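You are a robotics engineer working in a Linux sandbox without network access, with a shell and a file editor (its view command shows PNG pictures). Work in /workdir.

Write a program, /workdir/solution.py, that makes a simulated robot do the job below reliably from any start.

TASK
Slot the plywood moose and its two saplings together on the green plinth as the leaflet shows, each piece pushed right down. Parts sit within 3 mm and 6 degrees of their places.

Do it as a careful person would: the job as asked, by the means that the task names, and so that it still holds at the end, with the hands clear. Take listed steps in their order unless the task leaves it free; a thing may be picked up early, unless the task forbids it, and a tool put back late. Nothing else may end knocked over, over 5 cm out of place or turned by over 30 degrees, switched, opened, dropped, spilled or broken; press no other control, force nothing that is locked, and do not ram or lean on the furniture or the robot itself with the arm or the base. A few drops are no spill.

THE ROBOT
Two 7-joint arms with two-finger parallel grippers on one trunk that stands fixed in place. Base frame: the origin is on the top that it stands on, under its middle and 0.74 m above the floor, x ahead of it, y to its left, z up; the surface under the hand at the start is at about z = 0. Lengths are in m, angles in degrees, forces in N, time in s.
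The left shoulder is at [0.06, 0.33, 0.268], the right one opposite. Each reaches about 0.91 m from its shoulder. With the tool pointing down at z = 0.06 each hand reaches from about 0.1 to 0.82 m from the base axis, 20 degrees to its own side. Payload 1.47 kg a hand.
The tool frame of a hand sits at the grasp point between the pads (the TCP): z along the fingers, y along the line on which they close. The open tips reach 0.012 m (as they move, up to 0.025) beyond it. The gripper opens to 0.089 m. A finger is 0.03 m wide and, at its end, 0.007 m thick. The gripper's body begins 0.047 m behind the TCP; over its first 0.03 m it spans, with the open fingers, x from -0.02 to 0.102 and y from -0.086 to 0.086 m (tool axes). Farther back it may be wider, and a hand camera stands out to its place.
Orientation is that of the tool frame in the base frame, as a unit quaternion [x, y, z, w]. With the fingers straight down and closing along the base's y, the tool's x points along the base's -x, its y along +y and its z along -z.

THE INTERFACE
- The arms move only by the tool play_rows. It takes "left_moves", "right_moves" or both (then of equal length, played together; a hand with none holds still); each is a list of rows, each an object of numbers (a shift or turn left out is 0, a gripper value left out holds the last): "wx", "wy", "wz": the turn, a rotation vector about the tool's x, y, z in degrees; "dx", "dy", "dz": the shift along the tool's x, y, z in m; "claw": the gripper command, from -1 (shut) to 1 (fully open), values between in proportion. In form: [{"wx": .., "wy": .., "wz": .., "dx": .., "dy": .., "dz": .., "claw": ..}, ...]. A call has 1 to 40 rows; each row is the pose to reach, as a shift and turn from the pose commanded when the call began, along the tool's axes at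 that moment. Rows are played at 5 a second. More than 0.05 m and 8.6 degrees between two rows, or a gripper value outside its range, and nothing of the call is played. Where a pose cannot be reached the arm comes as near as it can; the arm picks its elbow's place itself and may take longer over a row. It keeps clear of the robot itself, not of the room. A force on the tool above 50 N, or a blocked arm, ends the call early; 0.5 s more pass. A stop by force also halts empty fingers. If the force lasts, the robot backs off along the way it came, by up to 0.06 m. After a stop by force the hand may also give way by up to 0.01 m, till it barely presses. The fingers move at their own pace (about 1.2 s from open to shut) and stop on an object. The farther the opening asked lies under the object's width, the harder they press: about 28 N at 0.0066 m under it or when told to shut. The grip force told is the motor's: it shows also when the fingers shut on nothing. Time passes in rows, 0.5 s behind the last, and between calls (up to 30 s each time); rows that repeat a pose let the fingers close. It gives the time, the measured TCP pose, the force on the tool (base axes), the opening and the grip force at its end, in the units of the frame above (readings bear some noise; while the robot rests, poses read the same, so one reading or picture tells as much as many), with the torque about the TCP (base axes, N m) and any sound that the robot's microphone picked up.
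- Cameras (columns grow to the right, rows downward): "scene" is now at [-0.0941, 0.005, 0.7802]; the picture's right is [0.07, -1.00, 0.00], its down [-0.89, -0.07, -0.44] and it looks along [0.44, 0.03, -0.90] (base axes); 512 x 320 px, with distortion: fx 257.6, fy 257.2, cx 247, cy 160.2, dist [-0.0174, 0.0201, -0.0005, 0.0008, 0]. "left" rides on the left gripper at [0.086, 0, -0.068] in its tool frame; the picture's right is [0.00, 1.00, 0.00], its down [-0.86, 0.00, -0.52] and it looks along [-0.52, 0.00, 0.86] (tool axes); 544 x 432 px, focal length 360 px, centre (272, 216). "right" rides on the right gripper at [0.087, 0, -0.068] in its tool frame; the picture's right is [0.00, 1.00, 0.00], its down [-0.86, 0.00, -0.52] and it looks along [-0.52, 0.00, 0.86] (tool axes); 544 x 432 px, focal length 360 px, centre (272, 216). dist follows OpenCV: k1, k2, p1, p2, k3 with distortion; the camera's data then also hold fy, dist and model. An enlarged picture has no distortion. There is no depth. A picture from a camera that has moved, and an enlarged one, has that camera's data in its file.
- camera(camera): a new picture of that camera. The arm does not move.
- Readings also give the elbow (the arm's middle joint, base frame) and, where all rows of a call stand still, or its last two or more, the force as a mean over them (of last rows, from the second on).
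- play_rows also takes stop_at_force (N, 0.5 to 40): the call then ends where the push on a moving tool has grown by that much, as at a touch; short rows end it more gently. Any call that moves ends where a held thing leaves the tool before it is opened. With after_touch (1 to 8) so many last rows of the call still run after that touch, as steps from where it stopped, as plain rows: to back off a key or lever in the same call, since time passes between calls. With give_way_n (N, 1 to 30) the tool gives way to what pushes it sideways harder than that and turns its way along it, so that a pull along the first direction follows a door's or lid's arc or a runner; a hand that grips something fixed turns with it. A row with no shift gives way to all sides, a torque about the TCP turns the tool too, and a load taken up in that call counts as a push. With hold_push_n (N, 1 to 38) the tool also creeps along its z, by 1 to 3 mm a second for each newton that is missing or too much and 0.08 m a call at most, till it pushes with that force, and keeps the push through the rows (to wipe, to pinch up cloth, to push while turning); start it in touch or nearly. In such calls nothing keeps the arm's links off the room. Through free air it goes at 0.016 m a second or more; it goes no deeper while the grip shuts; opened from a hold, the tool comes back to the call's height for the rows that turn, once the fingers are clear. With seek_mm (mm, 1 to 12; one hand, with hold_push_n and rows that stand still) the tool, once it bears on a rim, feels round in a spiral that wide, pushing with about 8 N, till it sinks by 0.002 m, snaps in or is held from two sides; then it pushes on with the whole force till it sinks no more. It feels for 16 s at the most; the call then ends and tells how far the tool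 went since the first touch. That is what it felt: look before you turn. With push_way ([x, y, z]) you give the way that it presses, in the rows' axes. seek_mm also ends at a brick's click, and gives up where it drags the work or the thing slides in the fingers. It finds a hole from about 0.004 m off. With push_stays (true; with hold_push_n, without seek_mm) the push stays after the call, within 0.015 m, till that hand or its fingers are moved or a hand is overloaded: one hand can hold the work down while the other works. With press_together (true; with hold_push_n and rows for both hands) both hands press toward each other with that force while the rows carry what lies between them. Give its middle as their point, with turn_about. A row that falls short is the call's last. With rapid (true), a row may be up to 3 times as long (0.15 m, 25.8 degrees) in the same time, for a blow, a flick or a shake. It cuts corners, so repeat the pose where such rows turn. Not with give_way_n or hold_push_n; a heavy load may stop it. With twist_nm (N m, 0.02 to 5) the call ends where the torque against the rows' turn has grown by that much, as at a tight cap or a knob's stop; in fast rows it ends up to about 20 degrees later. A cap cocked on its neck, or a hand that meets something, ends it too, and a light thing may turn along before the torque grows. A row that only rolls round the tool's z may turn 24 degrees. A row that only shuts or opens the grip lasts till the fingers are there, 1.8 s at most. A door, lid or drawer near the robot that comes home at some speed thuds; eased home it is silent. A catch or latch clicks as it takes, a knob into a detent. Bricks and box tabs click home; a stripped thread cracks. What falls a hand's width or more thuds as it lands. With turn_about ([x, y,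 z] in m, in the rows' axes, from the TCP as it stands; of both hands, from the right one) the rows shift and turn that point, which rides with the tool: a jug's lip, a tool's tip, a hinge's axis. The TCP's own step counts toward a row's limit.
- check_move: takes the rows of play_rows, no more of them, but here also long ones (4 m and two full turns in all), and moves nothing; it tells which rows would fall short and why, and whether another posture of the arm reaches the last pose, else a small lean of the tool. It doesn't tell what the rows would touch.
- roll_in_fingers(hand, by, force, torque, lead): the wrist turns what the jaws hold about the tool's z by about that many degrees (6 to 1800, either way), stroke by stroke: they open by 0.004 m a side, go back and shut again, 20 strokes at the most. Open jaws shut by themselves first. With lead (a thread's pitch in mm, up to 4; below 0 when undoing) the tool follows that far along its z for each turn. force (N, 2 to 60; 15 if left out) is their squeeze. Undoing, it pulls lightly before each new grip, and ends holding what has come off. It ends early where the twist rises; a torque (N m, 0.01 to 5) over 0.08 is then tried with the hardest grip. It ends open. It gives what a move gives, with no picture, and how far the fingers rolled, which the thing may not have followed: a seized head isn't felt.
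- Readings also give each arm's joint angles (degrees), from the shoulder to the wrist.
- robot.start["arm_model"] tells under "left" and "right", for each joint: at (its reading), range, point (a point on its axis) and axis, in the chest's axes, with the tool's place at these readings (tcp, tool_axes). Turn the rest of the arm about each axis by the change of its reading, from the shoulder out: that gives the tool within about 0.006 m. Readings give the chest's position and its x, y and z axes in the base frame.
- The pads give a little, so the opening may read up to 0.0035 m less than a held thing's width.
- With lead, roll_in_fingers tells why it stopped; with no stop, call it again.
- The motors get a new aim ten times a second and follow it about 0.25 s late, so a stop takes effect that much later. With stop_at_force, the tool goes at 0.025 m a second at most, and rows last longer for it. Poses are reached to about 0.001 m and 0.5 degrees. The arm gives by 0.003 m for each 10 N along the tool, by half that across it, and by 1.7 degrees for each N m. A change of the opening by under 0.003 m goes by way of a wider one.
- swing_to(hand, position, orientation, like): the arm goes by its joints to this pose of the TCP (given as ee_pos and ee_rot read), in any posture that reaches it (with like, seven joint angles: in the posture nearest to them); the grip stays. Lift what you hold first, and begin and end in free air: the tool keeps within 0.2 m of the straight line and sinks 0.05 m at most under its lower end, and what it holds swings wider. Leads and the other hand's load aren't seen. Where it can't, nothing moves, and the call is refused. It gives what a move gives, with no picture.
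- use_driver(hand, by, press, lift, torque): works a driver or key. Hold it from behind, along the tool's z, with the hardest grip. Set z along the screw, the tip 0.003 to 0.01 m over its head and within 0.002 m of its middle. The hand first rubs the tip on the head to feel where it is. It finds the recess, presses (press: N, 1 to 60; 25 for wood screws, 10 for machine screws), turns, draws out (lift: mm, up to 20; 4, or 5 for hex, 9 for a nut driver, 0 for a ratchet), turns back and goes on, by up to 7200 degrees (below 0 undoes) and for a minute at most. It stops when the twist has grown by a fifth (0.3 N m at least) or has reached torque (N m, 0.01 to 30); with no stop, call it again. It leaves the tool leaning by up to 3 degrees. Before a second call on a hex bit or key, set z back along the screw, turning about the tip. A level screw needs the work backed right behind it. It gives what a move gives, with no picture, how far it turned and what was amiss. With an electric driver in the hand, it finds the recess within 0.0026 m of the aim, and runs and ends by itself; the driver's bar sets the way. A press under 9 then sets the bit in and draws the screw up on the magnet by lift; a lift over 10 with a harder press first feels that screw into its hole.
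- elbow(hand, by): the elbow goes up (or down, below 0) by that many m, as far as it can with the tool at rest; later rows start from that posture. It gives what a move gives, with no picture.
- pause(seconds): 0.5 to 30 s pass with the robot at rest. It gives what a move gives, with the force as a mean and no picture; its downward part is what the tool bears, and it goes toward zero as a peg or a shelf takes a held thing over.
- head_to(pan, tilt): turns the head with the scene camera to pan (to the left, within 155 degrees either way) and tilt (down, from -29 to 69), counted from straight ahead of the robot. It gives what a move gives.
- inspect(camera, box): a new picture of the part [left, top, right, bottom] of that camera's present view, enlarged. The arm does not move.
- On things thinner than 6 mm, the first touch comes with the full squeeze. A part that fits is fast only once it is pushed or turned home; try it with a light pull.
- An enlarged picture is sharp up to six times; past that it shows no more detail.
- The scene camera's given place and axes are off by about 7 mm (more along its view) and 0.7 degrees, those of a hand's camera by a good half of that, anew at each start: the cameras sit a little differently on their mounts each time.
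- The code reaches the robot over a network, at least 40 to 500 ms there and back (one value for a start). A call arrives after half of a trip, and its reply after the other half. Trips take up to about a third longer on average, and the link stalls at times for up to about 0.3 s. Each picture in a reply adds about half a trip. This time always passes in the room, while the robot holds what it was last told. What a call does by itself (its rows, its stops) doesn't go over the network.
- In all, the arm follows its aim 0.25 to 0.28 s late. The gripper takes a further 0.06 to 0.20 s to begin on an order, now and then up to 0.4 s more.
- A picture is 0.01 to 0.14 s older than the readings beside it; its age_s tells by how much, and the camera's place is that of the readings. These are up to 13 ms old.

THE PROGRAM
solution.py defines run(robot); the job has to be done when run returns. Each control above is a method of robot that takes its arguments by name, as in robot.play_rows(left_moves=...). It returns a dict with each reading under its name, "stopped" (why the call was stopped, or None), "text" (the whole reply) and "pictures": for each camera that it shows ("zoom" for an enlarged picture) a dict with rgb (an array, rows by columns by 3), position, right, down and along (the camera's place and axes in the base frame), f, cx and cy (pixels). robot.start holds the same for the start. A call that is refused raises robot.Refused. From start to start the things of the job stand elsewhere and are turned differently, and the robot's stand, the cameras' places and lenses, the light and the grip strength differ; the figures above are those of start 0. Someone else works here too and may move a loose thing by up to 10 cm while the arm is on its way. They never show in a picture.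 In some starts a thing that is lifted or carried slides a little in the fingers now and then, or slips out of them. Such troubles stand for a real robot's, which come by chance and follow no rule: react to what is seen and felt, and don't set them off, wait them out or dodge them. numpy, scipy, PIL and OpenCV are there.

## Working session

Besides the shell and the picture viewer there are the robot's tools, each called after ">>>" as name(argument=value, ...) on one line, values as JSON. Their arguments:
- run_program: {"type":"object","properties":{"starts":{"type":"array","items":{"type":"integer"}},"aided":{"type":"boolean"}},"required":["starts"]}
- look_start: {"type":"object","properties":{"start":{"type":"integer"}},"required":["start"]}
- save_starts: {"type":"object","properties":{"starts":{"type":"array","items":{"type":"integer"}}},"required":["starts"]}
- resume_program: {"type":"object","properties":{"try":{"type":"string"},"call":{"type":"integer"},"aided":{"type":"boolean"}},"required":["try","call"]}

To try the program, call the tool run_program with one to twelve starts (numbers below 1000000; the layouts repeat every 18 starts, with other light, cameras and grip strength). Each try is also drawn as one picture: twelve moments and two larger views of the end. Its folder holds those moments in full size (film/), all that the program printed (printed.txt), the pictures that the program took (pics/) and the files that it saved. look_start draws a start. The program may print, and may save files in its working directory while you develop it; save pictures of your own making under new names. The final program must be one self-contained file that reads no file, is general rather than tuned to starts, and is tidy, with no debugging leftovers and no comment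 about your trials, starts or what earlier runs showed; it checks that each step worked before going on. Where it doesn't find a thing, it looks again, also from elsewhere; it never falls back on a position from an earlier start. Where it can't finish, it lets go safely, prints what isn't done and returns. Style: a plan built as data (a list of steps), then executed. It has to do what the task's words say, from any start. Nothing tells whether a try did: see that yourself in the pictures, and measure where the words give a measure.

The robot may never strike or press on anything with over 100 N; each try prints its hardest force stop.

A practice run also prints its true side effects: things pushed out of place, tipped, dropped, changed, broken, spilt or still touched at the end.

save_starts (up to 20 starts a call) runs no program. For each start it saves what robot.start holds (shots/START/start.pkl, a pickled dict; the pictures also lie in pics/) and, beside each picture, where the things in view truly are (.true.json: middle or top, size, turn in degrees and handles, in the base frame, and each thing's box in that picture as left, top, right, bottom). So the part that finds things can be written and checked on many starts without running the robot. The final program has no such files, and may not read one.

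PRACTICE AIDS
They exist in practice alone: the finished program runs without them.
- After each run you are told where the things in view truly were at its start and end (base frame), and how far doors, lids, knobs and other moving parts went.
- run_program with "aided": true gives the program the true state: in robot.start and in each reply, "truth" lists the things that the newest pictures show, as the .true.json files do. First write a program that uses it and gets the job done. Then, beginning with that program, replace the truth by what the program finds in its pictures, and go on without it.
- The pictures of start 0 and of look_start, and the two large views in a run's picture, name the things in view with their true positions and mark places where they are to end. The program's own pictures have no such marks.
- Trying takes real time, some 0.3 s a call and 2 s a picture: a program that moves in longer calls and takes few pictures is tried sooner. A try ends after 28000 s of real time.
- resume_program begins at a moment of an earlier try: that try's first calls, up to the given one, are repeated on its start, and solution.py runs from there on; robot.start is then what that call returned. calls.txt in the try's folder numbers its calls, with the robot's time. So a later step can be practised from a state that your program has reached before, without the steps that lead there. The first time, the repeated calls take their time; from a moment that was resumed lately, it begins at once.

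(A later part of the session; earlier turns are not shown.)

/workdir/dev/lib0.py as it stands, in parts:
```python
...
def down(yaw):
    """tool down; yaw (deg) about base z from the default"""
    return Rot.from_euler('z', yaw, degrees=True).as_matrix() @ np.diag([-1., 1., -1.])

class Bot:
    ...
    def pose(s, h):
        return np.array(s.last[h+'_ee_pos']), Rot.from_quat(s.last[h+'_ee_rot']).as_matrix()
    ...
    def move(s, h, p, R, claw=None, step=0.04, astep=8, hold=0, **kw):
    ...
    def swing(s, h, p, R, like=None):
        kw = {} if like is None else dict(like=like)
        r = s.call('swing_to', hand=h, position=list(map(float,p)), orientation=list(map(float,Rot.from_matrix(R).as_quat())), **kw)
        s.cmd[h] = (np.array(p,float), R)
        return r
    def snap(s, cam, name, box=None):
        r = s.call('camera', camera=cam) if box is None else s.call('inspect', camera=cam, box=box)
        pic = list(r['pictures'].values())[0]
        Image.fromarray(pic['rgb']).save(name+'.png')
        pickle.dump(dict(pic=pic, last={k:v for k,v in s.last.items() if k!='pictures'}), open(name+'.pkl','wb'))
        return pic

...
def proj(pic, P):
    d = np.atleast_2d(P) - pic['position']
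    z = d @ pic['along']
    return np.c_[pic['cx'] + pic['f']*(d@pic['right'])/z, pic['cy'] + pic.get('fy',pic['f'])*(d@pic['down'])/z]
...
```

View /workdir/runs/005_start12/film.png

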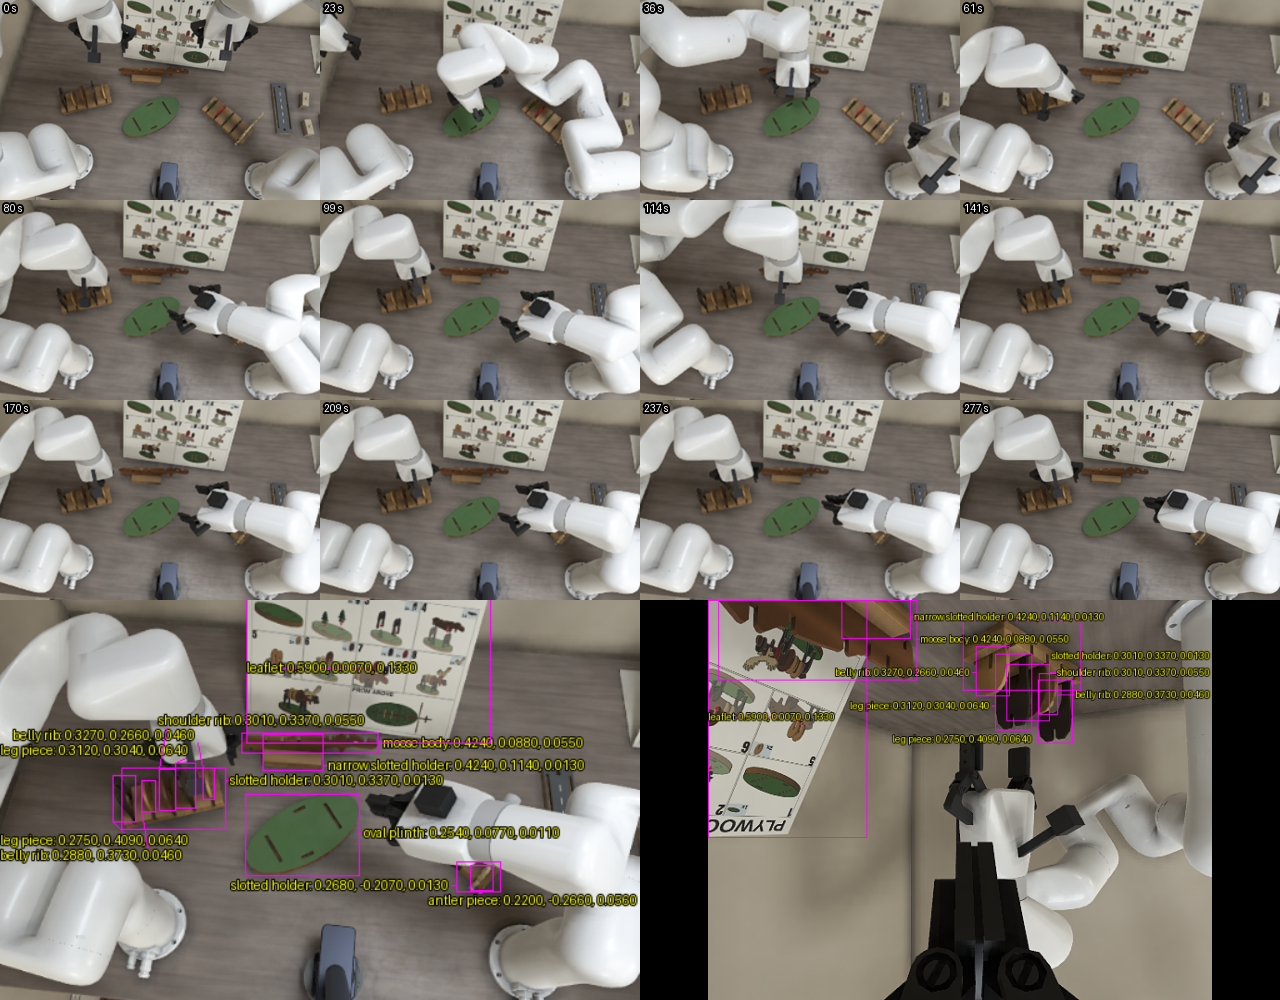

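View /workdir/tmp/a.png

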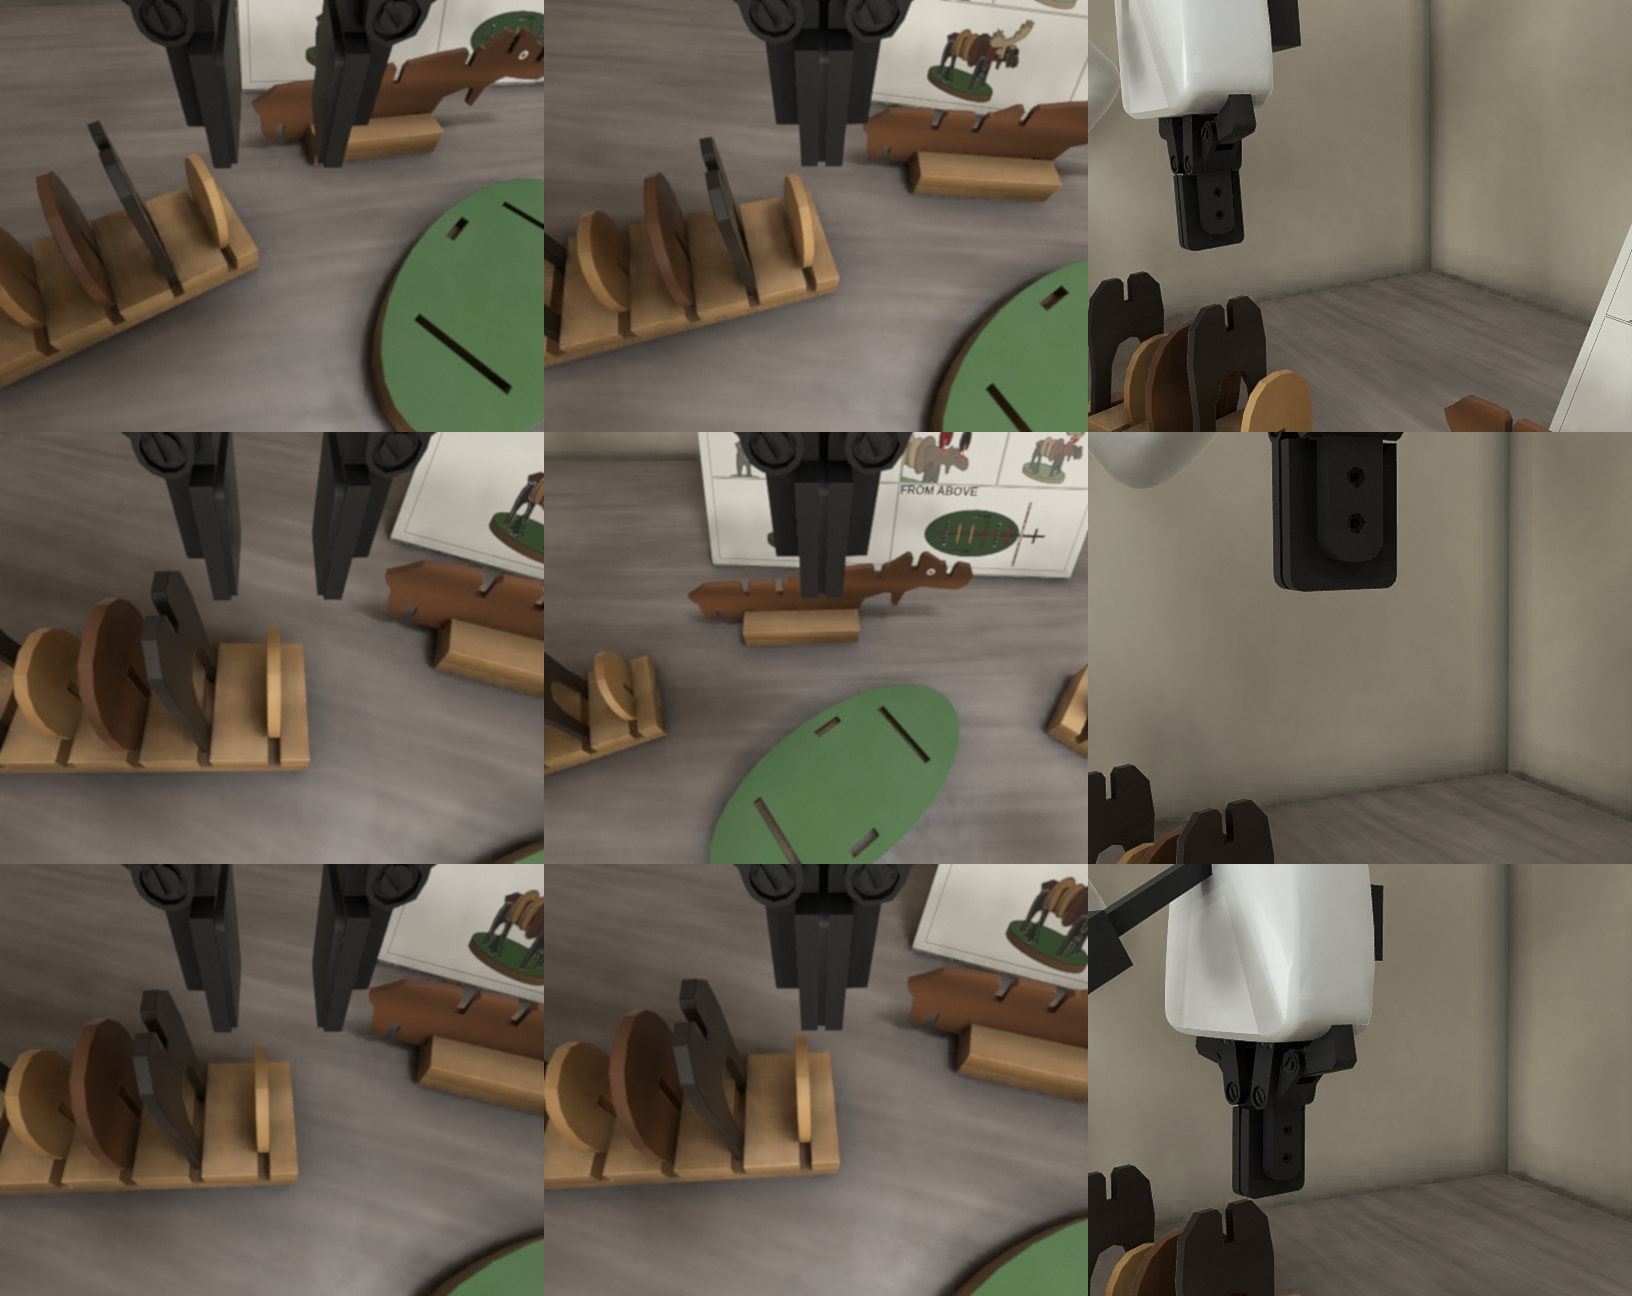

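```bash
cd /workdir; cat > dev/kin0.py <<'EOF'
class Kin:
    def __init__(s, model, chest):
        s.at = np.array(model['at']); s.range = np.array(model['range'])
        s.pt = np.array(model['point']) + chest
        s.ax = np.array(model['axis']); s.ax /= np.linalg.norm(s.ax, axis=1)[:, None]
        s.tcp = np.array(model['tcp']) + chest; s.axes = np.array(model['tool_axes']).T
    def fk(s, q):
        R, t = np.eye(3), np.zeros(3); pts = []; axs = []
        turns = Rot.from_rotvec(s.ax * np.radians(np.asarray(q) - s.at)[:, None]).as_matrix()
        for T, p, a in zip(turns, s.pt, s.ax):
            pts.append(R @ p + t); axs.append(R @ a)
            R, t = R @ T, t + R @ (p - T @ p)
        return R @ s.tcp + t, R @ s.axes, np.array(pts), np.array(axs)
    def ik(s, p, R, j3=0.0, q0=None):
        best = None
        d = p - s.pt[0]
        for j7 in (0., -120., 120.):
            q = np.array([np.degrees(np.arctan2(d[1], d[0])) * s.ax[0][2], -15, j3, 120, 0, 75, j7]) if q0 is None else np.array(q0, float)
            for it in range(60):
                P, Q, pts, axs = s.fk(q)
                e = np.r_[p - P, 0.3 * Rot.from_matrix(R @ Q.T).as_rotvec()]
                if np.linalg.norm(e) < 2e-4: break
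                J = np.vstack([np.cross(axs, P - pts).T, 0.3 * axs.T]); J[:, 2] = 0
                dq = J.T @ np.linalg.solve(J @ J.T + 1e-4 * np.eye(6), e)
                q += np.degrees(dq) * min(1, 0.5 / np.abs(dq).max())
            else: continue
            q[6] = (q[6] + 180) % 360 - 180
            return q
        return None
EOF
cat > tmp/t.py <<'EOF'
exec(open('dev/lib0.py').read()); exec(open('dev/kin0.py').read())
np.set_printoptions(precision=3,suppress=True,linewidth=150)
st=pickle.load(open('shots/12/start.pkl','rb'))
K={h:Kin(st['arm_model'][h],np.array(st['chest position'])) for h in('left','right')}
for n in ['cr0','cr1','cr4','cl0','cl2','cl4','belly_face']:
    l=pickle.load(open('runs/005_start12/'+n+'.pkl','rb'))['last']
    for h in K:
        P,Q,pts,axs=K[h].fk(l[h+'_joint angles'])
        print(n,h,(P-l[h+'_ee_pos'])*1000,pts[3]-l[h+'_elbow'],pts[2]-l[h+'_elbow'])
for h in K:
    print(K[h].fk([0,0,0,90,0,90,0])[:3])
for p in [(0.3,0.33,0.1),(0.3,0.33,0.3),(0.15,0.48,0.09),(0.15,0.48,0.25),(0.19,0.19,0.09),(0.19,0.19,0.25),(0.15,-0.12,0.2),(0.3,-0.3,0.2)]:
    q=K['left'].ik(np.array(p),down(150)); print(p,q, None if q is None else K['left'].fk(q)[2][3])
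EOF
python3 tmp/t.py
```

```text
cr0 left [-0.171 -0.405  0.011] [-0.003  0.001  0.002] [-0.039 -0.009 -0.035]
cr0 right [-0.718 -0.176 -0.095] [ 0.    -0.     0.001] [-0.032 -0.04   0.013]
cr1 left [-0.171 -0.205 -0.189] [-0.003  0.001  0.002] [-0.039 -0.009 -0.035]
cr1 right [-0.126  0.373  0.386] [0.001 0.003 0.001] [-0.017 -0.045 -0.006]
cr4 left [-0.171 -0.105 -0.089] [-0.003  0.001  0.002] [-0.039 -0.009 -0.035]
cr4 right [ 0.478 -0.172 -0.298] [-0.002 -0.001  0.001] [-0.001 -0.044 -0.028]
cl0 left [ 0.061 -0.316 -0.027] [0.    0.    0.002] [-0.04   0.033 -0.003]
cl0 right [-0.277 -0.2    0.022] [-0.     0.001  0.001] [-0.002 -0.008 -0.051]
cl2 left [ 0.298 -0.237  0.214] [-0.001 -0.001  0.004] [-0.027  0.041 -0.014]
cl2 right [-0.277 -0.2    0.022] [-0.     0.001  0.001] [-0.002 -0.008 -0.051]
cl4 left [ 0.335 -0.124  0.209] [ 0.001 -0.001  0.   ] [-0.019  0.037 -0.029]
cl4 right [-0.277 -0.2   -0.078] [-0.     0.001  0.001] [-0.002 -0.008 -0.051]
belly_face left [ 0.211 -0.175  0.25 ] [-0.    -0.004  0.001] [-0.024  0.031 -0.031]
belly_face right [-0.398 -0.043 -0.258] [0.    0.002 0.001] [-0.025 -0.003 -0.045]
(array([0.531, 0.33 , 0.392]), array([[ 1., -0., -0.],
       [-0., -1.,  0.],
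       [-0., -0., -1.]]), array([[0.06 , 0.33 , 0.268],
       [0.06 , 0.33 , 0.268],
       [0.06 , 0.33 , 0.561],
       [0.112, 0.33 , 0.561],
       [0.455, 0.33 , 0.639],
       [0.455, 0.33 , 0.639],
       [0.531, 0.33 , 0.542]]))
(array([ 0.531, -0.33 ,  0.392]), array([[ 1.,  0., -0.],
       [-0., -1.,  0.],
       [-0., -0., -1.]]), array([[ 0.06 , -0.33 ,  0.268],
       [ 0.06 , -0.33 ,  0.268],
       [ 0.06 , -0.33 ,  0.561],
       [ 0.112, -0.33 ,  0.561],
       [ 0.455, -0.33 ,  0.639],
       [ 0.455, -0.33 ,  0.639],
       [ 0.531, -0.33 ,  0.542]]))
(0.3, 0.33, 0.1) [ -0.014 -36.656   0.    171.707  -0.002  44.948 -30.009] [-0.073  0.33   0.534]
(0.3, 0.33, 0.3) [ -0.011 -48.399   0.    143.799  -0.002  84.598 -30.007] [-0.124  0.33   0.502]
(0.15, 0.48, 0.09) [-59.022 -61.239   0.    183.671  -0.002  57.568 -89.016] [-0.059  0.131  0.455]
(0.15, 0.48, 0.25) [-59.019 -66.095   0.    158.675  -0.002  87.42  -89.013] [-0.067  0.118  0.435]
(0.19, 0.19, 0.09) [ 47.102 -53.166   0.    181.013  -0.002  52.154  17.109] [-0.078  0.479  0.486]
(0.19, 0.19, 0.25) [ 47.106 -61.802   0.    157.352  -0.002  84.449  17.111] [-0.099  0.501  0.453]
(0.15, -0.12, 0.2) [ 78.691  -0.336   0.    122.125   0.001  58.209  48.693] [0.07  0.28  0.561]
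(0.3, -0.3, 0.2) [69.145 45.951  0.    54.712  0.004 79.336 39.146] [0.148 0.099 0.434]
```

```bash
cd /workdir; cat > dev/layouts.py <<'EOF'
import json,numpy as np
def layout(s):
    th={}
    for c in ['scene','left','right']:
        for t in json.load(open(f'/workdir/shots/{s}/pics/000_{c}.true.json'))['things']:
            th[(t['name'],tuple(t['centre']))]=t
    th=list(th.values())
    L={}
    for t in th:
        if t['name']=='oval plinth': L['plinth']=(*t['centre'][:2],t['yaw'])
        if t['name']=='moose body': L['body']=(*t['centre'][:2],t['yaw'])
        if t['name']=='shoulder rib': L['rackL']=(*t['centre'][:2],t['yaw'])
        if t['name']=='leaflet': L['leaflet']=(*t['centre'][:2],t['yaw'])
        if t['name']=='moose scarf':
            a=np.radians(t['yaw']); L['rackR']=(t['centre'][0]+.038*np.cos(a),t['centre'][1]+.038*np.sin(a),t['yaw'])
    return L,th
EOF
cat > tmp/t.py <<'EOF'
exec(open('dev/lib0.py').read()); exec(open('dev/kin0.py').read()); exec(open('dev/layouts.py').read())
np.set_printoptions(precision=3,suppress=True,linewidth=150)
for s in range(18):
    L,th=layout(s); o=[]
    for r,sy in (('rackL',.33),('rackR',-.33)):
        if r not in L: o.append('?'); continue
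        x,y,a=L[r]; a=np.radians(a)
        P=np.array([[x+k*.038*np.cos(a),y+k*.038*np.sin(a)] for k in range(-2,3)])
        o.append(str(np.hypot(P[:,0]-.06,P[:,1]-sy).round(2))+str(np.hypot(P[:,0]-.06,P[:,1]+sy).round(2)))
    print(s,*o)
st=pickle.load(open('shots/12/start.pkl','rb'))
K=Kin(st['arm_model']['left'],np.array(st['chest position']))
for p in [(0.187,0.269,0.086),(0.208,0.383,0.086)]:
  q=None
  for j3 in range(0,-181,-20):
    q=K.ik(np.array(p),down(150),j3,None if q is None else np.r_[q[:2],j3,q[3:]]); print(p,j3,q, None if q is None else K.fk(q)[2][3])
EOF
python3 tmp/t.py
```

```text
0 [0.18 0.19 0.2  0.22 0.24][0.72 0.69 0.65 0.62 0.59] [0.3  0.3  0.3  0.3  0.31][0.55 0.59 0.62 0.66 0.7 ]
1 [0.16 0.16 0.16 0.17 0.19][0.76 0.73 0.7  0.66 0.63] [0.39 0.37 0.36 0.35 0.34][0.54 0.57 0.61 0.64 0.68]
2 [0.31 0.27 0.24 0.21 0.18][0.9  0.86 0.83 0.79 0.75] [0.41 0.38 0.34 0.31 0.28][0.47 0.5  0.52 0.55 0.57]
3 [0.16 0.16 0.16 0.17 0.19][0.69 0.65 0.61 0.57 0.53] [0.28 0.26 0.25 0.24 0.24][0.6  0.63 0.66 0.7  0.73]
4 [0.27 0.29 0.32 0.35 0.38][0.57 0.54 0.51 0.48 0.45] [0.28 0.28 0.27 0.28 0.29][0.7  0.74 0.77 0.8  0.83]
5 [0.2  0.18 0.17 0.16 0.17][0.71 0.67 0.64 0.6  0.56] [0.19 0.2  0.21 0.23 0.25][0.61 0.65 0.68 0.72 0.76]
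6 [0.23 0.2  0.17 0.15 0.14][0.75 0.72 0.68 0.65 0.61] [0.32 0.28 0.24 0.21 0.17][0.5  0.52 0.53 0.56 0.58]
7 [0.33 0.29 0.25 0.22 0.18][0.95 0.92 0.88 0.85 0.82] [0.51 0.49 0.47 0.45 0.44][0.38 0.42 0.45 0.49 0.52]
8 [0.26 0.26 0.28 0.29 0.31][0.71 0.68 0.64 0.61 0.58] [0.25 0.23 0.22 0.21 0.21][0.58 0.62 0.65 0.69 0.72]
9 [0.27 0.3  0.34 0.37 0.41][0.56 0.53 0.51 0.48 0.46] [0.32 0.31 0.31 0.31 0.31][0.7  0.73 0.76 0.79 0.82]
10 [0.37 0.36 0.35 0.34 0.34][0.76 0.72 0.68 0.65 0.61] [0.23 0.23 0.23 0.24 0.25][0.61 0.64 0.68 0.72 0.76]
11 [0.29 0.27 0.26 0.24 0.24][0.91 0.87 0.84 0.81 0.77] [0.34 0.31 0.28 0.24 0.21][0.36 0.39 0.43 0.47 0.5 ]
12 [0.23 0.23 0.24 0.25 0.27][0.77 0.74 0.71 0.68 0.65] [0.31 0.28 0.24 0.21 0.17][0.54 0.56 0.58 0.6  0.62]
13 [0.13 0.16 0.19 0.23 0.26][0.63 0.6  0.57 0.54 0.51] [0.3  0.28 0.27 0.25 0.24][0.67 0.7  0.72 0.75 0.77]
14 [0.33 0.3  0.28 0.26 0.24][0.8  0.77 0.73 0.69 0.66] [0.38 0.36 0.34 0.33 0.32][0.61 0.64 0.67 0.7  0.73]
15 [0.24 0.24 0.24 0.25 0.27][0.68 0.64 0.6  0.56 0.53] [0.27 0.26 0.26 0.26 0.27][0.64 0.67 0.71 0.75 0.78]
16 [0.3  0.29 0.29 0.29 0.3 ][0.67 0.63 0.59 0.55 0.52] [0.34 0.32 0.3  0.28 0.27][0.68 0.7  0.73 0.75 0.77]
17 [0.2  0.21 0.23 0.26 0.28][0.68 0.64 0.61 0.58 0.55] [0.32 0.32 0.32 0.33 0.34][0.64 0.67 0.71 0.75 0.79]
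(0.187, 0.269, 0.086) 0 [ 25.624 -83.925   0.    189.692  -0.002  74.233  -4.369] [-0.198  0.453  0.351]
(0.187, 0.269, 0.086) -20 [ 34.295 -85.006 -20.    189.16  -20.522  76.41    7.512] [-0.168  0.507  0.343]
(0.187, 0.269, 0.086) -40 [ 45.516 -90.003 -40.    187.521 -40.246  84.247  20.37 ] [-0.121  0.563  0.308]
(0.187, 0.269, 0.086) -60 [  61.975 -106.637  -60.     184.553  -58.917  104.321   36.047] [-0.035  0.606  0.209]
(0.187, 0.269, 0.086) -80 None None
(0.187, 0.269, 0.086) -100 None None
(0.187, 0.269, 0.086) -120 [ 122.929  162.833 -120.     177.091   68.849  164.096  -77.832] [ 0.037  0.212 -0.004]
(0.187, 0.269, 0.086) -140 [  97.834  168.496 -140.     174.813   63.667  171.777  -88.155] [ 0.08   0.228 -0.011]
(0.187, 0.269, 0.086) -160 [  74.12   169.898 -160.     172.702   57.447  175.917  -98.204] [ 0.105  0.239 -0.012]
(0.187, 0.269, 0.086) -180 [  48.011  169.14  -180.     169.171   44.923  179.971 -117.055] [ 0.131  0.251 -0.01 ]
(0.208, 0.383, 0.086) 0 [-19.718 -71.433   0.    187.072  -0.002  64.361 -49.711] [-0.186  0.242  0.411]
(0.208, 0.383, 0.086) -20 [ -9.529 -72.741 -20.    186.508 -20.843  66.64  -37.104] [-0.205  0.304  0.402]
(0.208, 0.383, 0.086) -40 [  2.961 -78.432 -40.    184.826 -40.747  74.753 -23.822] [-0.217  0.378  0.366]
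(0.208, 0.383, 0.086) -60 [ 20.042 -96.453 -60.    181.899 -59.831  95.5    -8.303] [-0.201  0.473  0.261]
(0.208, 0.383, 0.086) -80 None None
(0.208, 0.383, 0.086) -100 None None
(0.208, 0.383, 0.086) -120 [  74.457  161.459 -120.     175.151   74.151  163.364 -120.699] [ 0.135  0.228 -0.001]
(0.208, 0.383, 0.086) -140 [  50.396  167.765 -140.     173.348   70.612  171.697 -128.527] [ 0.151  0.273 -0.01 ]
(0.208, 0.383, 0.086) -160 [  27.791  169.471 -160.     171.695   66.036  176.077 -135.903] [ 0.159  0.298 -0.011]
(0.208, 0.383, 0.086) -180 [   4.359  169.116 -180.     169.134   57.656  179.985 -147.975] [ 0.166  0.322 -0.01 ]
```

```bash
cd /workdir; cat > dev/e1.py <<'EOF'
def claw(g): return float(np.clip(g/0.089*2-1,-1,1))
def run(robot):
    np.set_printoptions(precision=3,suppress=True,linewidth=150)
    b = Bot(robot); st=robot.start
    K={h:Kin(st['arm_model'][h],np.array(st['chest position'])) for h in('left','right')}
    def rep(tag,h,r):
        p,R=b.pose(h); P,Q=b.cmd[h]
        print(tag,r['t'],r['stopped'],r[h+'_joint angles'],r[h+'_elbow'],(p-P)*1000,Rot.from_matrix(R@Q.T).as_rotvec(degrees=True))
    def chk(h,p,R):
        p0,R0=b.cmd[h]; d=R0.T@(np.array(p)-p0); w=Rot.from_matrix(R0.T@R).as_rotvec(degrees=True)
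        rows=[dict(zip(('dx','dy','dz','wx','wy','wz'),map(float,np.r_[d*f,w*f]))) for f in (0.25,0.5,0.75,1)]
        r=robot.check_move(**{h+'_moves':rows}); print('CHECK',{k:v for k,v in r.items()})
    def sw(h,p,R,q0=None):
        q=K[h].ik(np.array(p),R,q0=q0); print('want',q)
        try: r=b.swing(h,p,R,like=list(map(float,q))); rep('swing',h,r); return r
        except robot.Refused as e: print('refused',e)
    r=sw('left',[0.3,0.2,0.3],down(150)); print(r['text'])
    r=b.move('left',[0.3,-0.05,0.25],down(90),claw=claw(0.024)); rep('rows','left',r)
    r=b.move('left',[0.3,0.25,0.25],down(205)); rep('rows','left',r)
    c=[0.185,0.286]
    r=b.move('left',[*c,0.25],down(205)); rep('rows','left',r)
    chk('left',[*c,0.12],down(205))
    for tilt in (15,25):
        R=down(205)@Rot.from_euler('y',-tilt,degrees=True).as_matrix(); print(R[:,2])
        chk('left',[*c,0.12],R)
    r=b.move('left',[0.3,0.25,0.3],down(205)); rep('rows','left',r)
    r=sw('left',[0.3,0.25,0.3],down(205),q0=[20,0,0,120,170,-70,150])
    r=b.move('left',[*c,0.25],down(205)); rep('rows','left',r)
    chk('left',[*c,0.12],down(205))
    r=b.move('left',[*c,0.16],down(205)); rep('rows','left',r)
    b.snap('scene','s')
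EOF
cat dev/lib0.py dev/kin0.py dev/e1.py > solution.py
```

```text
(no output)
```

>>> run_program(starts=[13])

```text
start 13: the program ran to its end; ended at 23 s after 13 calls; force stops 0; side effects: none; picture: runs/006_start13/film.png
truly, at the start (base frame, m): oval plinth middle [0.272, -0.045, 0.011], turned -117.0 degrees; leg piece middle [0.187, 0.282, 0.064], turned -65.0 degrees; leg piece middle [0.234, 0.179, 0.064], turned -65.0 degrees; belly rib middle [0.201, 0.251, 0.046], turned -65.0 degrees; belly rib middle [0.249, 0.148, 0.046], turned -65.0 degrees; shoulder rib middle [0.217, 0.217, 0.055], turned -65.0 degrees; moose scarf middle [0.342, -0.308, 0.043], turned -117.0 degrees; antler piece middle [0.29, -0.41, 0.056], turned -117.0 degrees; fir sapling middle [0.359, -0.274, 0.044], turned -117.0 degrees; fir sapling middle [0.324, -0.342, 0.044], turned -117.0 degrees; moose body middle [0.437, -0.089, 0.055], turned -100.0 degrees; slotted holder middle [0.324, -0.342, 0.013], turned -117.0 degrees; narrow slotted holder middle [0.441, -0.063, 0.013], turned -100.0 degrees; road deck middle [0.34, -0.565, 0.007], turned 2.0 degrees; leaflet middle [0.601, -0.072, 0.133], turned -91.0 degrees; slotted holder middle [0.217, 0.217, 0.013], turned -65.0 degrees
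truly, at the end (base frame, m): oval plinth middle [0.272, -0.045, 0.011], turned -117.0 degrees; leg piece middle [0.187, 0.282, 0.064], turned -65.0 degrees; leg piece middle [0.234, 0.179, 0.064], turned -65.0 degrees; belly rib middle [0.201, 0.251, 0.046], turned -65.0 degrees; belly rib middle [0.249, 0.148, 0.046], turned -65.0 degrees; shoulder rib middle [0.217, 0.217, 0.055], turned -65.0 degrees; moose scarf middle [0.342, -0.308, 0.043], turned -117.0 degrees; antler piece middle [0.29, -0.41, 0.056], turned -117.0 degrees; fir sapling middle [0.359, -0.274, 0.044], turned -117.0 degrees; fir sapling middle [0.324, -0.342, 0.044], turned -117.0 degrees; moose body middle [0.437, -0.089, 0.055], turned -100.0 degrees; slotted holder middle [0.217, 0.217, 0.013], turned -65.0 degrees; slotted holder middle [0.324, -0.342, 0.013], turned -117.0 degrees; road deck middle [0.34, -0.565, 0.007], turned 2.0 degrees; leaflet middle [0.601, -0.072, 0.133], turned -91.0 degrees; narrow slotted holder middle [0.441, -0.063, 0.013], turned -100.0 degrees
: [0.2993, 0.2, 0.2998]
left_ee_rot: [0.966, -0.259, 0.0, 0.002]
left_contact_force: [-0.3, -0.3, 0.4]
left_ft_torque: [-0.01, 0.0, -0.05]
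left_finger_gap: 0.0887
left_finger_force: 0.1
left_joint angles: [27.7, -41.4, 0.5, 140.2, 0.5, 81.1, -2.1]
left_elbow: [-0.0775, 0.4, 0.5221]
right_ee_pos: [0.418, -0.3323, 0.2659]
right_ee_rot: [0.0, 1.0, 0.0, 0.0]
right_contact_force: [0.0, -0.3, 1.1]
right_ft_torque: [-0.03, -0.01, -0.01]
right_finger_gap: 0.0888
right_finger_force: 0.1
right_joint angles: [-57.9, -36.0, 46.3, 131.9, 25.9, 76.3, 155.8]
right_elbow: [0.0153, -0.1913, 0.5257]
chest position: [0.0, -0.0, 0.2682]
chest axes: [[1.0, 0.0, 0.0], [0.0, 1.0, 0.0], [0.0, 0.0, 1.0]]
rows 5.8 None [45.2, -4.5, 12.3, 118.2, 0.8, 66.3, -33.0] [0.0711, 0.3005, 0.5668] [ 0.3 -0.6 -0.1] [ 0.243 -0.081 -0.162]
rows 9.5 None [14.0, -46.2, 3.4, 150.9, 2.5, 75.2, 41.1] [-0.1131, 0.3672, 0.5107] [-0.4  0.8 -0.7] [0.    0.    0.405]
rows 11.1 None [15.5, -78.3, 2.1, 161.5, 2.0, 96.6, 41.0] [-0.2078, 0.4034, 0.3807] [-0.8  0.2 -0.4] [-0.062 -0.249 -0.042]
CHECK {'stopped': None, 'text': 'every row is in reach', 'every row is in reach': '', 'pictures': {}}
[-0.235 -0.109 -0.966]
CHECK {'stopped': None, 'text': 'every row is in reach', 'every row is in reach': '', 'pictures': {}}
[-0.383 -0.179 -0.906]
CHECK {'stopped': None, 'text': 'every row is in reach', 'every row is in reach': '', 'pictures': {}}
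rows 13.1 None [13.8, -45.4, 3.2, 142.1, 2.2, 83.5, 40.6] [-0.1072, 0.366, 0.5125] [-0.3  0.2  1. ] [ 0.199  0.162 -0.042]
want [  18.439  -14.312    0.     120.051  179.996  -74.258 -136.566]
swing 18.5 None [42.4, -15.4, -18.6, 120.1, 174.8, -74.5, -129.1] [0.0483, 0.3632, 0.5634] [0.2 0.1 0.2] [ 0.05  -0.224  0.07 ]
stopped stopped in row 4 (left hand): the arm was blocked (forearm on something outside); the commanded pose is now the measured one
rows 20.8 stopped in row 4 (left hand): the arm was blocked (forearm on something outside); the commanded pose is now the measured one [37.3, -31.5, -10.2, 139.3, 173.9, -71.8, -124.7] [-0.0217, 0.4048, 0.5456] [0. 0. 0.] [0. 0. 0.]
CHECK {'stopped': None, 'text': 'every row is in reach', 'every row is in reach': '', 'pictures': {}}
stopped stopped in row 3 (left hand): the arm was blocked; the commanded pose is now the measured one
rows 23.1 stopped in row 3 (left hand): the arm was blocked; the commanded pose is now the measured one [33.7, -33.3, -8.3, 153.1, 174.3, -60.3, -125.6] [-0.0343, 0.4005, 0.5415] [0. 0. 0.] [0. 0. 0.]
```

```bash
cd /workdir; cat runs/006*/printed.txt | cut -c1-600
```

```text
want [ 28.438 -41.196   0.    140.108   0.004  81.093  -1.565]
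swing 3.5 None [27.7, -41.4, 0.5, 140.2, 0.5, 81.1, -2.1] [-0.0775, 0.4, 0.5221] [-0.7  0.  -0.2] [-0.221  0.059 -0.018]
t: 3.5
left_ee_pos: [0.2993, 0.2, 0.2998]
left_ee_rot: [0.966, -0.259, 0.0, 0.002]
left_contact_force: [-0.3, -0.3, 0.4]
left_ft_torque: [-0.01, 0.0, -0.05]
left_finger_gap: 0.0887
left_finger_force: 0.1
left_joint angles: [27.7, -41.4, 0.5, 140.2, 0.5, 81.1, -2.1]
left_elbow: [-0.0775, 0.4, 0.5221]
right_ee_pos: [0.418, -0.3323, 0.2659]
right_ee_rot: [0.0, 1.0, 0.0, 0.0]
right_contact_force: [0.0, -0.3, 1.1]
right_ft_torque: [-0.03, -0.01, -0.01]
right_finger_gap: 0.0888
right_finger_force: 0.1
right_joint angles: [-57.9, -36.0, 46.3, 131.9, 25.9, 76.3, 155.8]
right_elbow: [0.0153, -0.1913, 0.5257]
chest position: [0.0, -0.0, 0.2682]
chest axes: [[1.0, 0.0, 0.0], [0.0, 1.0, 0.0], [0.0, 0.0, 1.0]]
rows 5.8 None [45.2, -4.5, 12.3, 118.2, 0.8, 66.3, -33.0] [0.0711, 0.3005, 0.5668] [ 0.3 -0.6 -0.1] [ 0.243 -0.081 -0.162]
rows 9.5 None [14.0, -46.2, 3.4, 150.9, 2.5, 75.2, 41.1] [-0.1131, 0.3672, 0.5107] [-0.4  0.8 -0.7] [0.    0.    0.405]
rows 11.1 None [15.5, -78.3, 2.1, 161.5, 2.0, 96.6, 41.0] [-0.2078, 0.4034, 0.3807] [-0.8  0.2 -0.4] [-0.062 -0.249 -0.042]
CHECK {'stopped': None, 'text': 'every row is in reach', 'every row is in reach': '', 'pictures': {}}
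[-0.235 -0.109 -0.966]
CHECK {'stopped': None, 'text': 'every row is in reach', 'every row is in reach': '', 'pictures': {}}
[-0.383 -0.179 -0.906]
CHECK {'stopped': None, 'text': 'every row is in reach', 'every row is in reach': '', 'pictures': {}}
rows 13.1 None [13.8, -45.4, 3.2, 142.1, 2.2, 83.5, 40.6] [-0.1072, 0.366, 0.5125] [-0.3  0.2  1. ] [ 0.199  0.162 -0.042]
want [  18.439  -14.312    0.     120.051  179.996  -74.258 -136.566]
swing 18.5 None [42.4, -15.4, -18.6, 120.1, 174.8, -74.5, -129.1] [0.0483, 0.3632, 0.5634] [0.2 0.1 0.2] [ 0.05  -0.224  0.07 ]
stopped stopped in row 4 (left hand): the arm was blocked (forearm on something outside); the commanded pose is now the measured one
rows 20.8 stopped in row 4 (left hand): the arm was blocked (forearm on something outside); the commanded pose is now the measured one [37.3, -31.5, -10.2, 139.3, 173.9, -71.8, -124.7] [-0.0217, 0.4048, 0.5456] [0. 0. 0.] [0. 0. 0.]
CHECK {'stopped': None, 'text': 'every row is in reach', 'every row is in reach': '', 'pictures': {}}
stopped stopped in row 3 (left hand): the arm was blocked; the commanded pose is now the measured one
rows 23.1 stopped in row 3 (left hand): the arm was blocked; the commanded pose is now the measured one [33.7, -33.3, -8.3, 153.1, 174.3, -60.3, -125.6] [-0.0343, 0.4005, 0.5415] [0. 0. 0.] [0. 0. 0.]
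```

View /workdir/runs/006_start13/film.png

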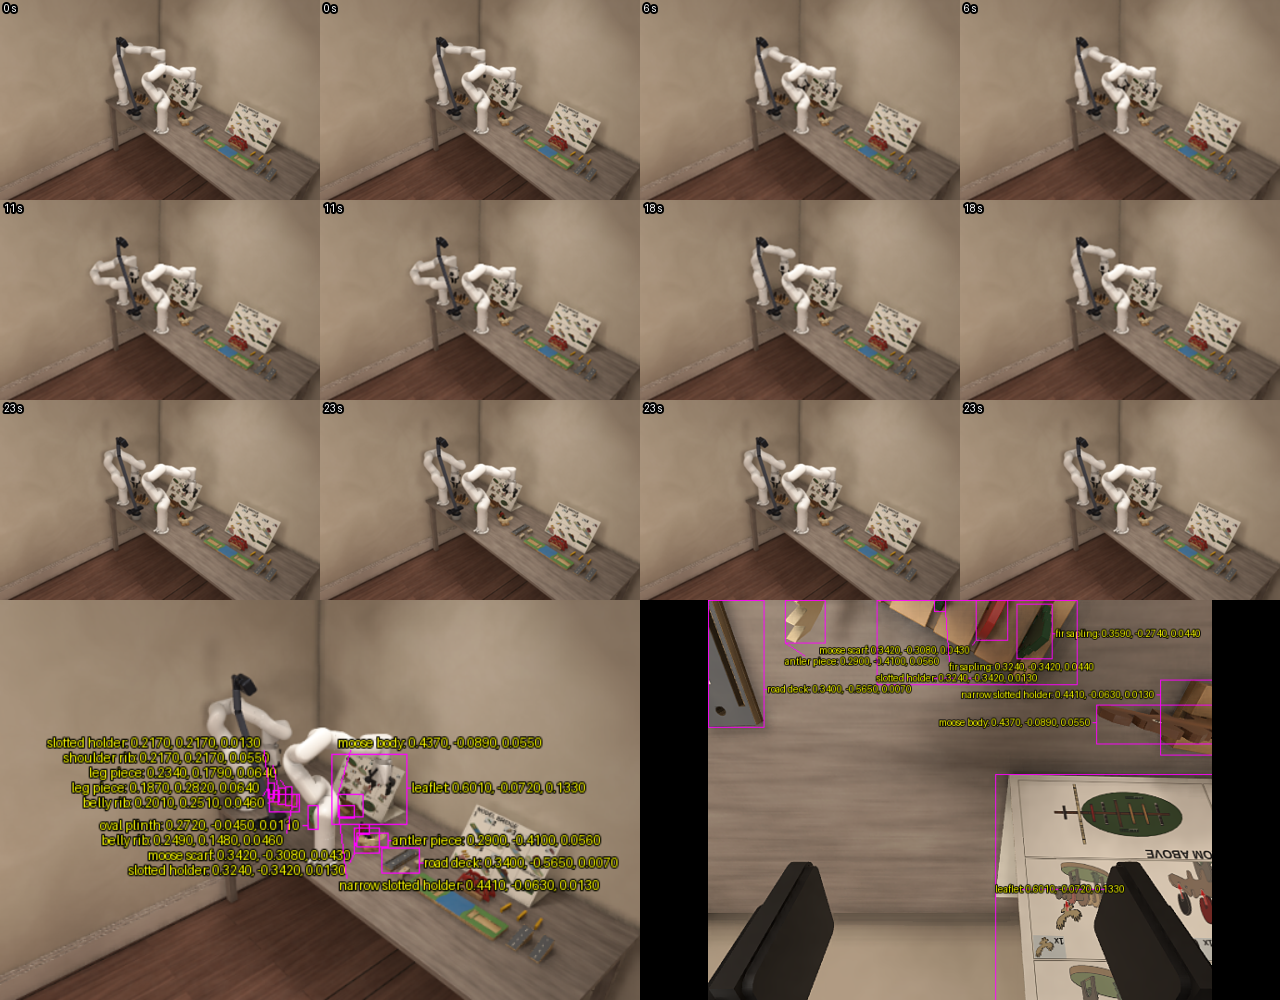

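```bash
cd /workdir; cat > tmp/t.py <<'EOF'
import pickle,numpy as np,cv2
from PIL import Image
out=[]
for s in [0,14,15,16,4,9]:
    st=pickle.load(open(f'shots/{s}/start.pkl','rb')); p=st['pictures']['scene']
    xs=np.arange(0.85,-0.25,-0.003); ys=np.arange(0.85,-0.55,-0.003)
    X,Y=np.meshgrid(xs,ys,indexing='ij'); P=np.stack([X,Y,0*X],-1).reshape(-1,3)-p['position']
    C=np.c_[P@p['right'],P@p['down'],P@p['along']]
    uv,_=cv2.projectPoints(C,np.zeros(3),np.zeros(3),np.array([[p['f'],0,p['cx']],[0,p.get('fy',p['f']),p['cy']],[0,0,1]]),np.array(p.get('dist',np.zeros(5)),float))
    uv=uv.reshape(*X.shape,2).astype(np.float32)
    im=cv2.remap(p['rgb'],uv[...,0],uv[...,1],cv2.INTER_LINEAR)
    for y in np.arange(-0.5,0.81,0.1):
        c=int((0.85-y)/0.003); cv2.line(im,(c,0),(c,8),(255,0,0)); cv2.putText(im,f'{y:.1f}',(c-10,20),0,0.3,(0,0,255))
    for x in np.arange(-0.2,0.81,0.1):
        c=int((0.85-x)/0.003); cv2.line(im,(0,c),(8,c),(255,0,0)); cv2.putText(im,f'{x:.1f}',(10,c+3),0,0.3,(0,0,255))
    out.append(im)
Image.fromarray(np.vstack([np.hstack(out[:3]),np.hstack(out[3:])])).save('tmp/a.png')
for s in range(18):
    st=pickle.load(open(f'shots/{s}/start.pkl','rb')); print(s,st['left_joint angles'],st['left_elbow'],st['right_joint angles'],st['right_elbow'])
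EOF
python3 tmp/t.py
```

```text
0 [39.2, -15.7, -14.5, 123.0, -4.1, 72.3, -153.6] [0.0492, 0.363, 0.5659] [54.7, -18.6, -16.8, 123.0, -5.5, 74.9, -139.8] [0.0436, -0.3759, 0.5618]
1 [51.2, -36.1, -28.1, 123.9, -16.1, 88.8, -151.8] [-0.0061, 0.4526, 0.5345] [42.1, -7.2, -12.9, 118.0, -1.7, 69.0, -150.2] [0.0797, -0.3288, 0.5642]
2 [-81.5, -35.7, -5.0, 128.0, -2.9, 87.6, 94.5] [0.0362, 0.2046, 0.5364] [36.1, 11.3, 6.0, 89.4, -1.3, 79.3, -137.7] [0.1448, -0.2609, 0.5449]
3 [53.9, -21.7, -16.7, 120.6, -6.2, 80.4, -140.7] [0.0351, 0.3885, 0.5585] [71.1, -47.3, -41.6, 131.2, -29.3, 88.1, -139.0] [0.0312, -0.5186, 0.4929]
4 [31.5, 12.8, 12.3, 84.9, -2.7, 82.6, -136.1] [0.1524, 0.2603, 0.541] [-58.3, -27.4, 21.3, 124.7, 9.7, 81.2, 139.3] [0.0287, -0.2424, 0.5498]
5 [32.5, -8.7, 7.6, 116.4, 1.2, 72.2, -140.3] [0.0614, 0.3236, 0.5652] [106.1, -35.9, -86.7, 105.2, -36.5, 79.6, -152.1] [0.159, -0.4765, 0.5085]
6 [76.3, -39.5, -44.1, 125.2, -26.4, 85.9, -138.4] [0.0599, 0.4913, 0.5186] [38.3, -11.6, 0.6, 109.5, 0.1, 82.0, -141.2] [0.0522, -0.334, 0.5653]
7 [-86.9, -14.8, -1.7, 124.5, -0.5, 70.2, 91.6] [0.0558, 0.3066, 0.5649] [17.9, 21.1, 22.0, 81.4, -7.9, 79.0, -140.0] [0.1973, -0.265, 0.5247]
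8 [38.8, -13.2, -14.1, 128.0, -3.5, 64.9, -153.4] [0.0557, 0.3522, 0.5631] [81.9, -26.9, -52.2, 128.9, -22.4, 69.8, -139.1] [0.0883, -0.4368, 0.5466]
9 [28.1, 15.4, 17.3, 95.3, -4.8, 70.1, -133.5] [0.163, 0.2551, 0.5363] [-47.4, -36.3, 20.0, 129.9, 11.7, 84.8, 147.9] [-0.0163, -0.221, 0.5347]
10 [48.1, -15.0, -9.9, 121.1, -2.7, 73.7, -140.7] [0.0484, 0.3548, 0.5637] [73.9, -41.9, -42.0, 125.3, -26.6, 88.5, -139.2] [0.0486, -0.5001, 0.513]
11 [-81.5, -35.8, -5.0, 128.2, -2.9, 87.5, 94.6] [0.0411, 0.2012, 0.5382] [44.0, 2.9, 4.2, 97.3, -0.2, 79.8, -131.7] [0.1061, -0.2816, 0.5564]
12 [57.3, -37.9, -22.0, 126.7, -13.3, 89.2, -140.2] [-0.0003, 0.461, 0.5269] [49.6, -17.3, -11.7, 116.1, -3.5, 80.9, -141.1] [0.0419, -0.3663, 0.5647]
13 [40.0, -11.3, -0.8, 110.6, -0.2, 80.7, -140.7] [0.0558, 0.3338, 0.5642] [-57.9, -36.0, 46.3, 131.9, 25.9, 76.3, 155.8] [0.0153, -0.1913, 0.5257]
14 [62.0, -32.8, -24.5, 124.1, -13.0, 86.3, -138.1] [0.0253, 0.4468, 0.5384] [83.0, -22.7, -52.9, 127.3, -19.4, 68.0, -140.2] [0.0917, -0.4182, 0.5506]
15 [25.6, 5.1, 10.5, 112.0, -1.0, 63.0, -143.4] [0.1285, 0.2905, 0.5557] [-76.2, -22.1, 50.3, 122.3, 17.6, 73.1, 146.6] [0.0786, -0.2438, 0.5505]
16 [36.4, -11.4, 2.4, 111.4, 0.6, 79.9, -141.3] [0.0534, 0.3314, 0.5659] [74.1, -26.9, -64.3, 118.5, -24.9, 75.3, -160.9] [0.0767, -0.4453, 0.5407]
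17 [39.5, -11.4, -13.3, 124.1, -2.8, 67.1, -152.4] [0.0614, 0.3435, 0.5684] [74.9, -41.5, -44.4, 129.1, -27.9, 84.0, -138.2] [0.0497, -0.501, 0.5118]
```

View /workdir/tmp/a.png

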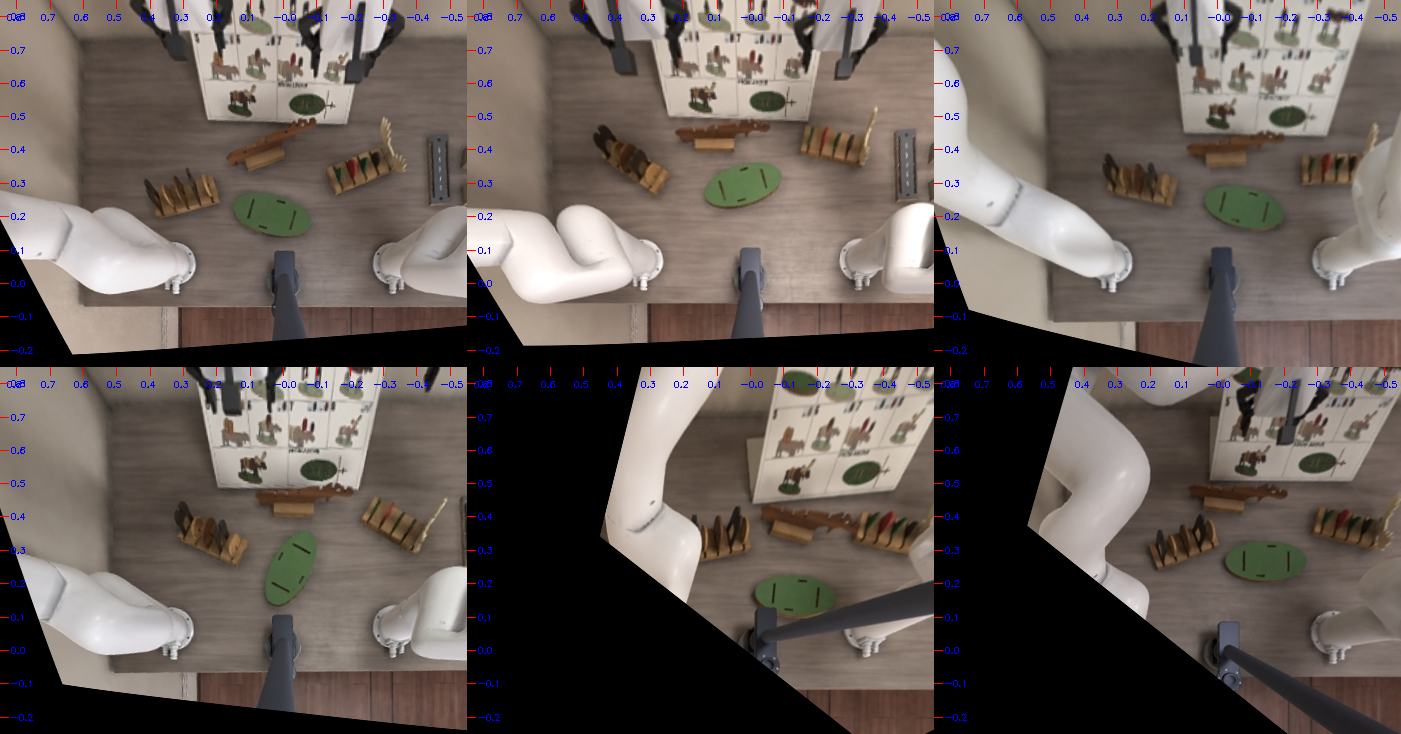

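```bash
cd /workdir; cat > tmp/t.py <<'EOF'
exec(open('dev/lib0.py').read()); exec(open('dev/kin0.py').read())
import cv2
out=[]
def balls(K,q,side):
    P,Q,pt,ax=K.fk(q)
    u=lambda v:v/np.linalg.norm(v)
    S,E,W=pt[1],pt[3],pt[4]
    up=u(pt[2]-S); fa=ax[4]*np.sign(ax[4]@(W-E))
    B=[(S,0.06,0),(S+0.06*ax[1],0.055,1),(S-0.06*ax[1],0.055,2),(pt[2]-0.08*up,0.05,0),(E,0.05,0),(E+0.06*ax[3],0.05,1),(E-0.06*ax[3],0.05,2),(W-0.2*fa,0.045,0),(W,0.045,0),(W+0.06*ax[5],0.04,1),(W-0.06*ax[5],0.04,2),(pt[6],0.045,0)]
    return B
for s in [14,5,11,2,12,9]:
    st=pickle.load(open(f'shots/{s}/start.pkl','rb')); p=st['pictures']['scene']
    im=cv2.resize(p['rgb'],None,fx=1.5,fy=1.5)
    for h in('left','right'):
        K=Kin(st['arm_model'][h],np.array(st['chest position']))
        for c,r,k in balls(K,st[h+'_joint angles'],h):
            z=(c-p['position'])@p['along']; uv=proj(p,c)[0]*1.5
            cv2.circle(im,tuple(int(v) for v in uv),int(1.5*p['f']*r/z),[(0,160,0),(255,0,0),(0,0,255)][k],1)
    out.append(im)
Image.fromarray(np.vstack([np.hstack(out[i:i+2]) for i in (0,2,4)])).save('tmp/a.png')
EOF
python3 tmp/t.py
```

```text
(no output)
```

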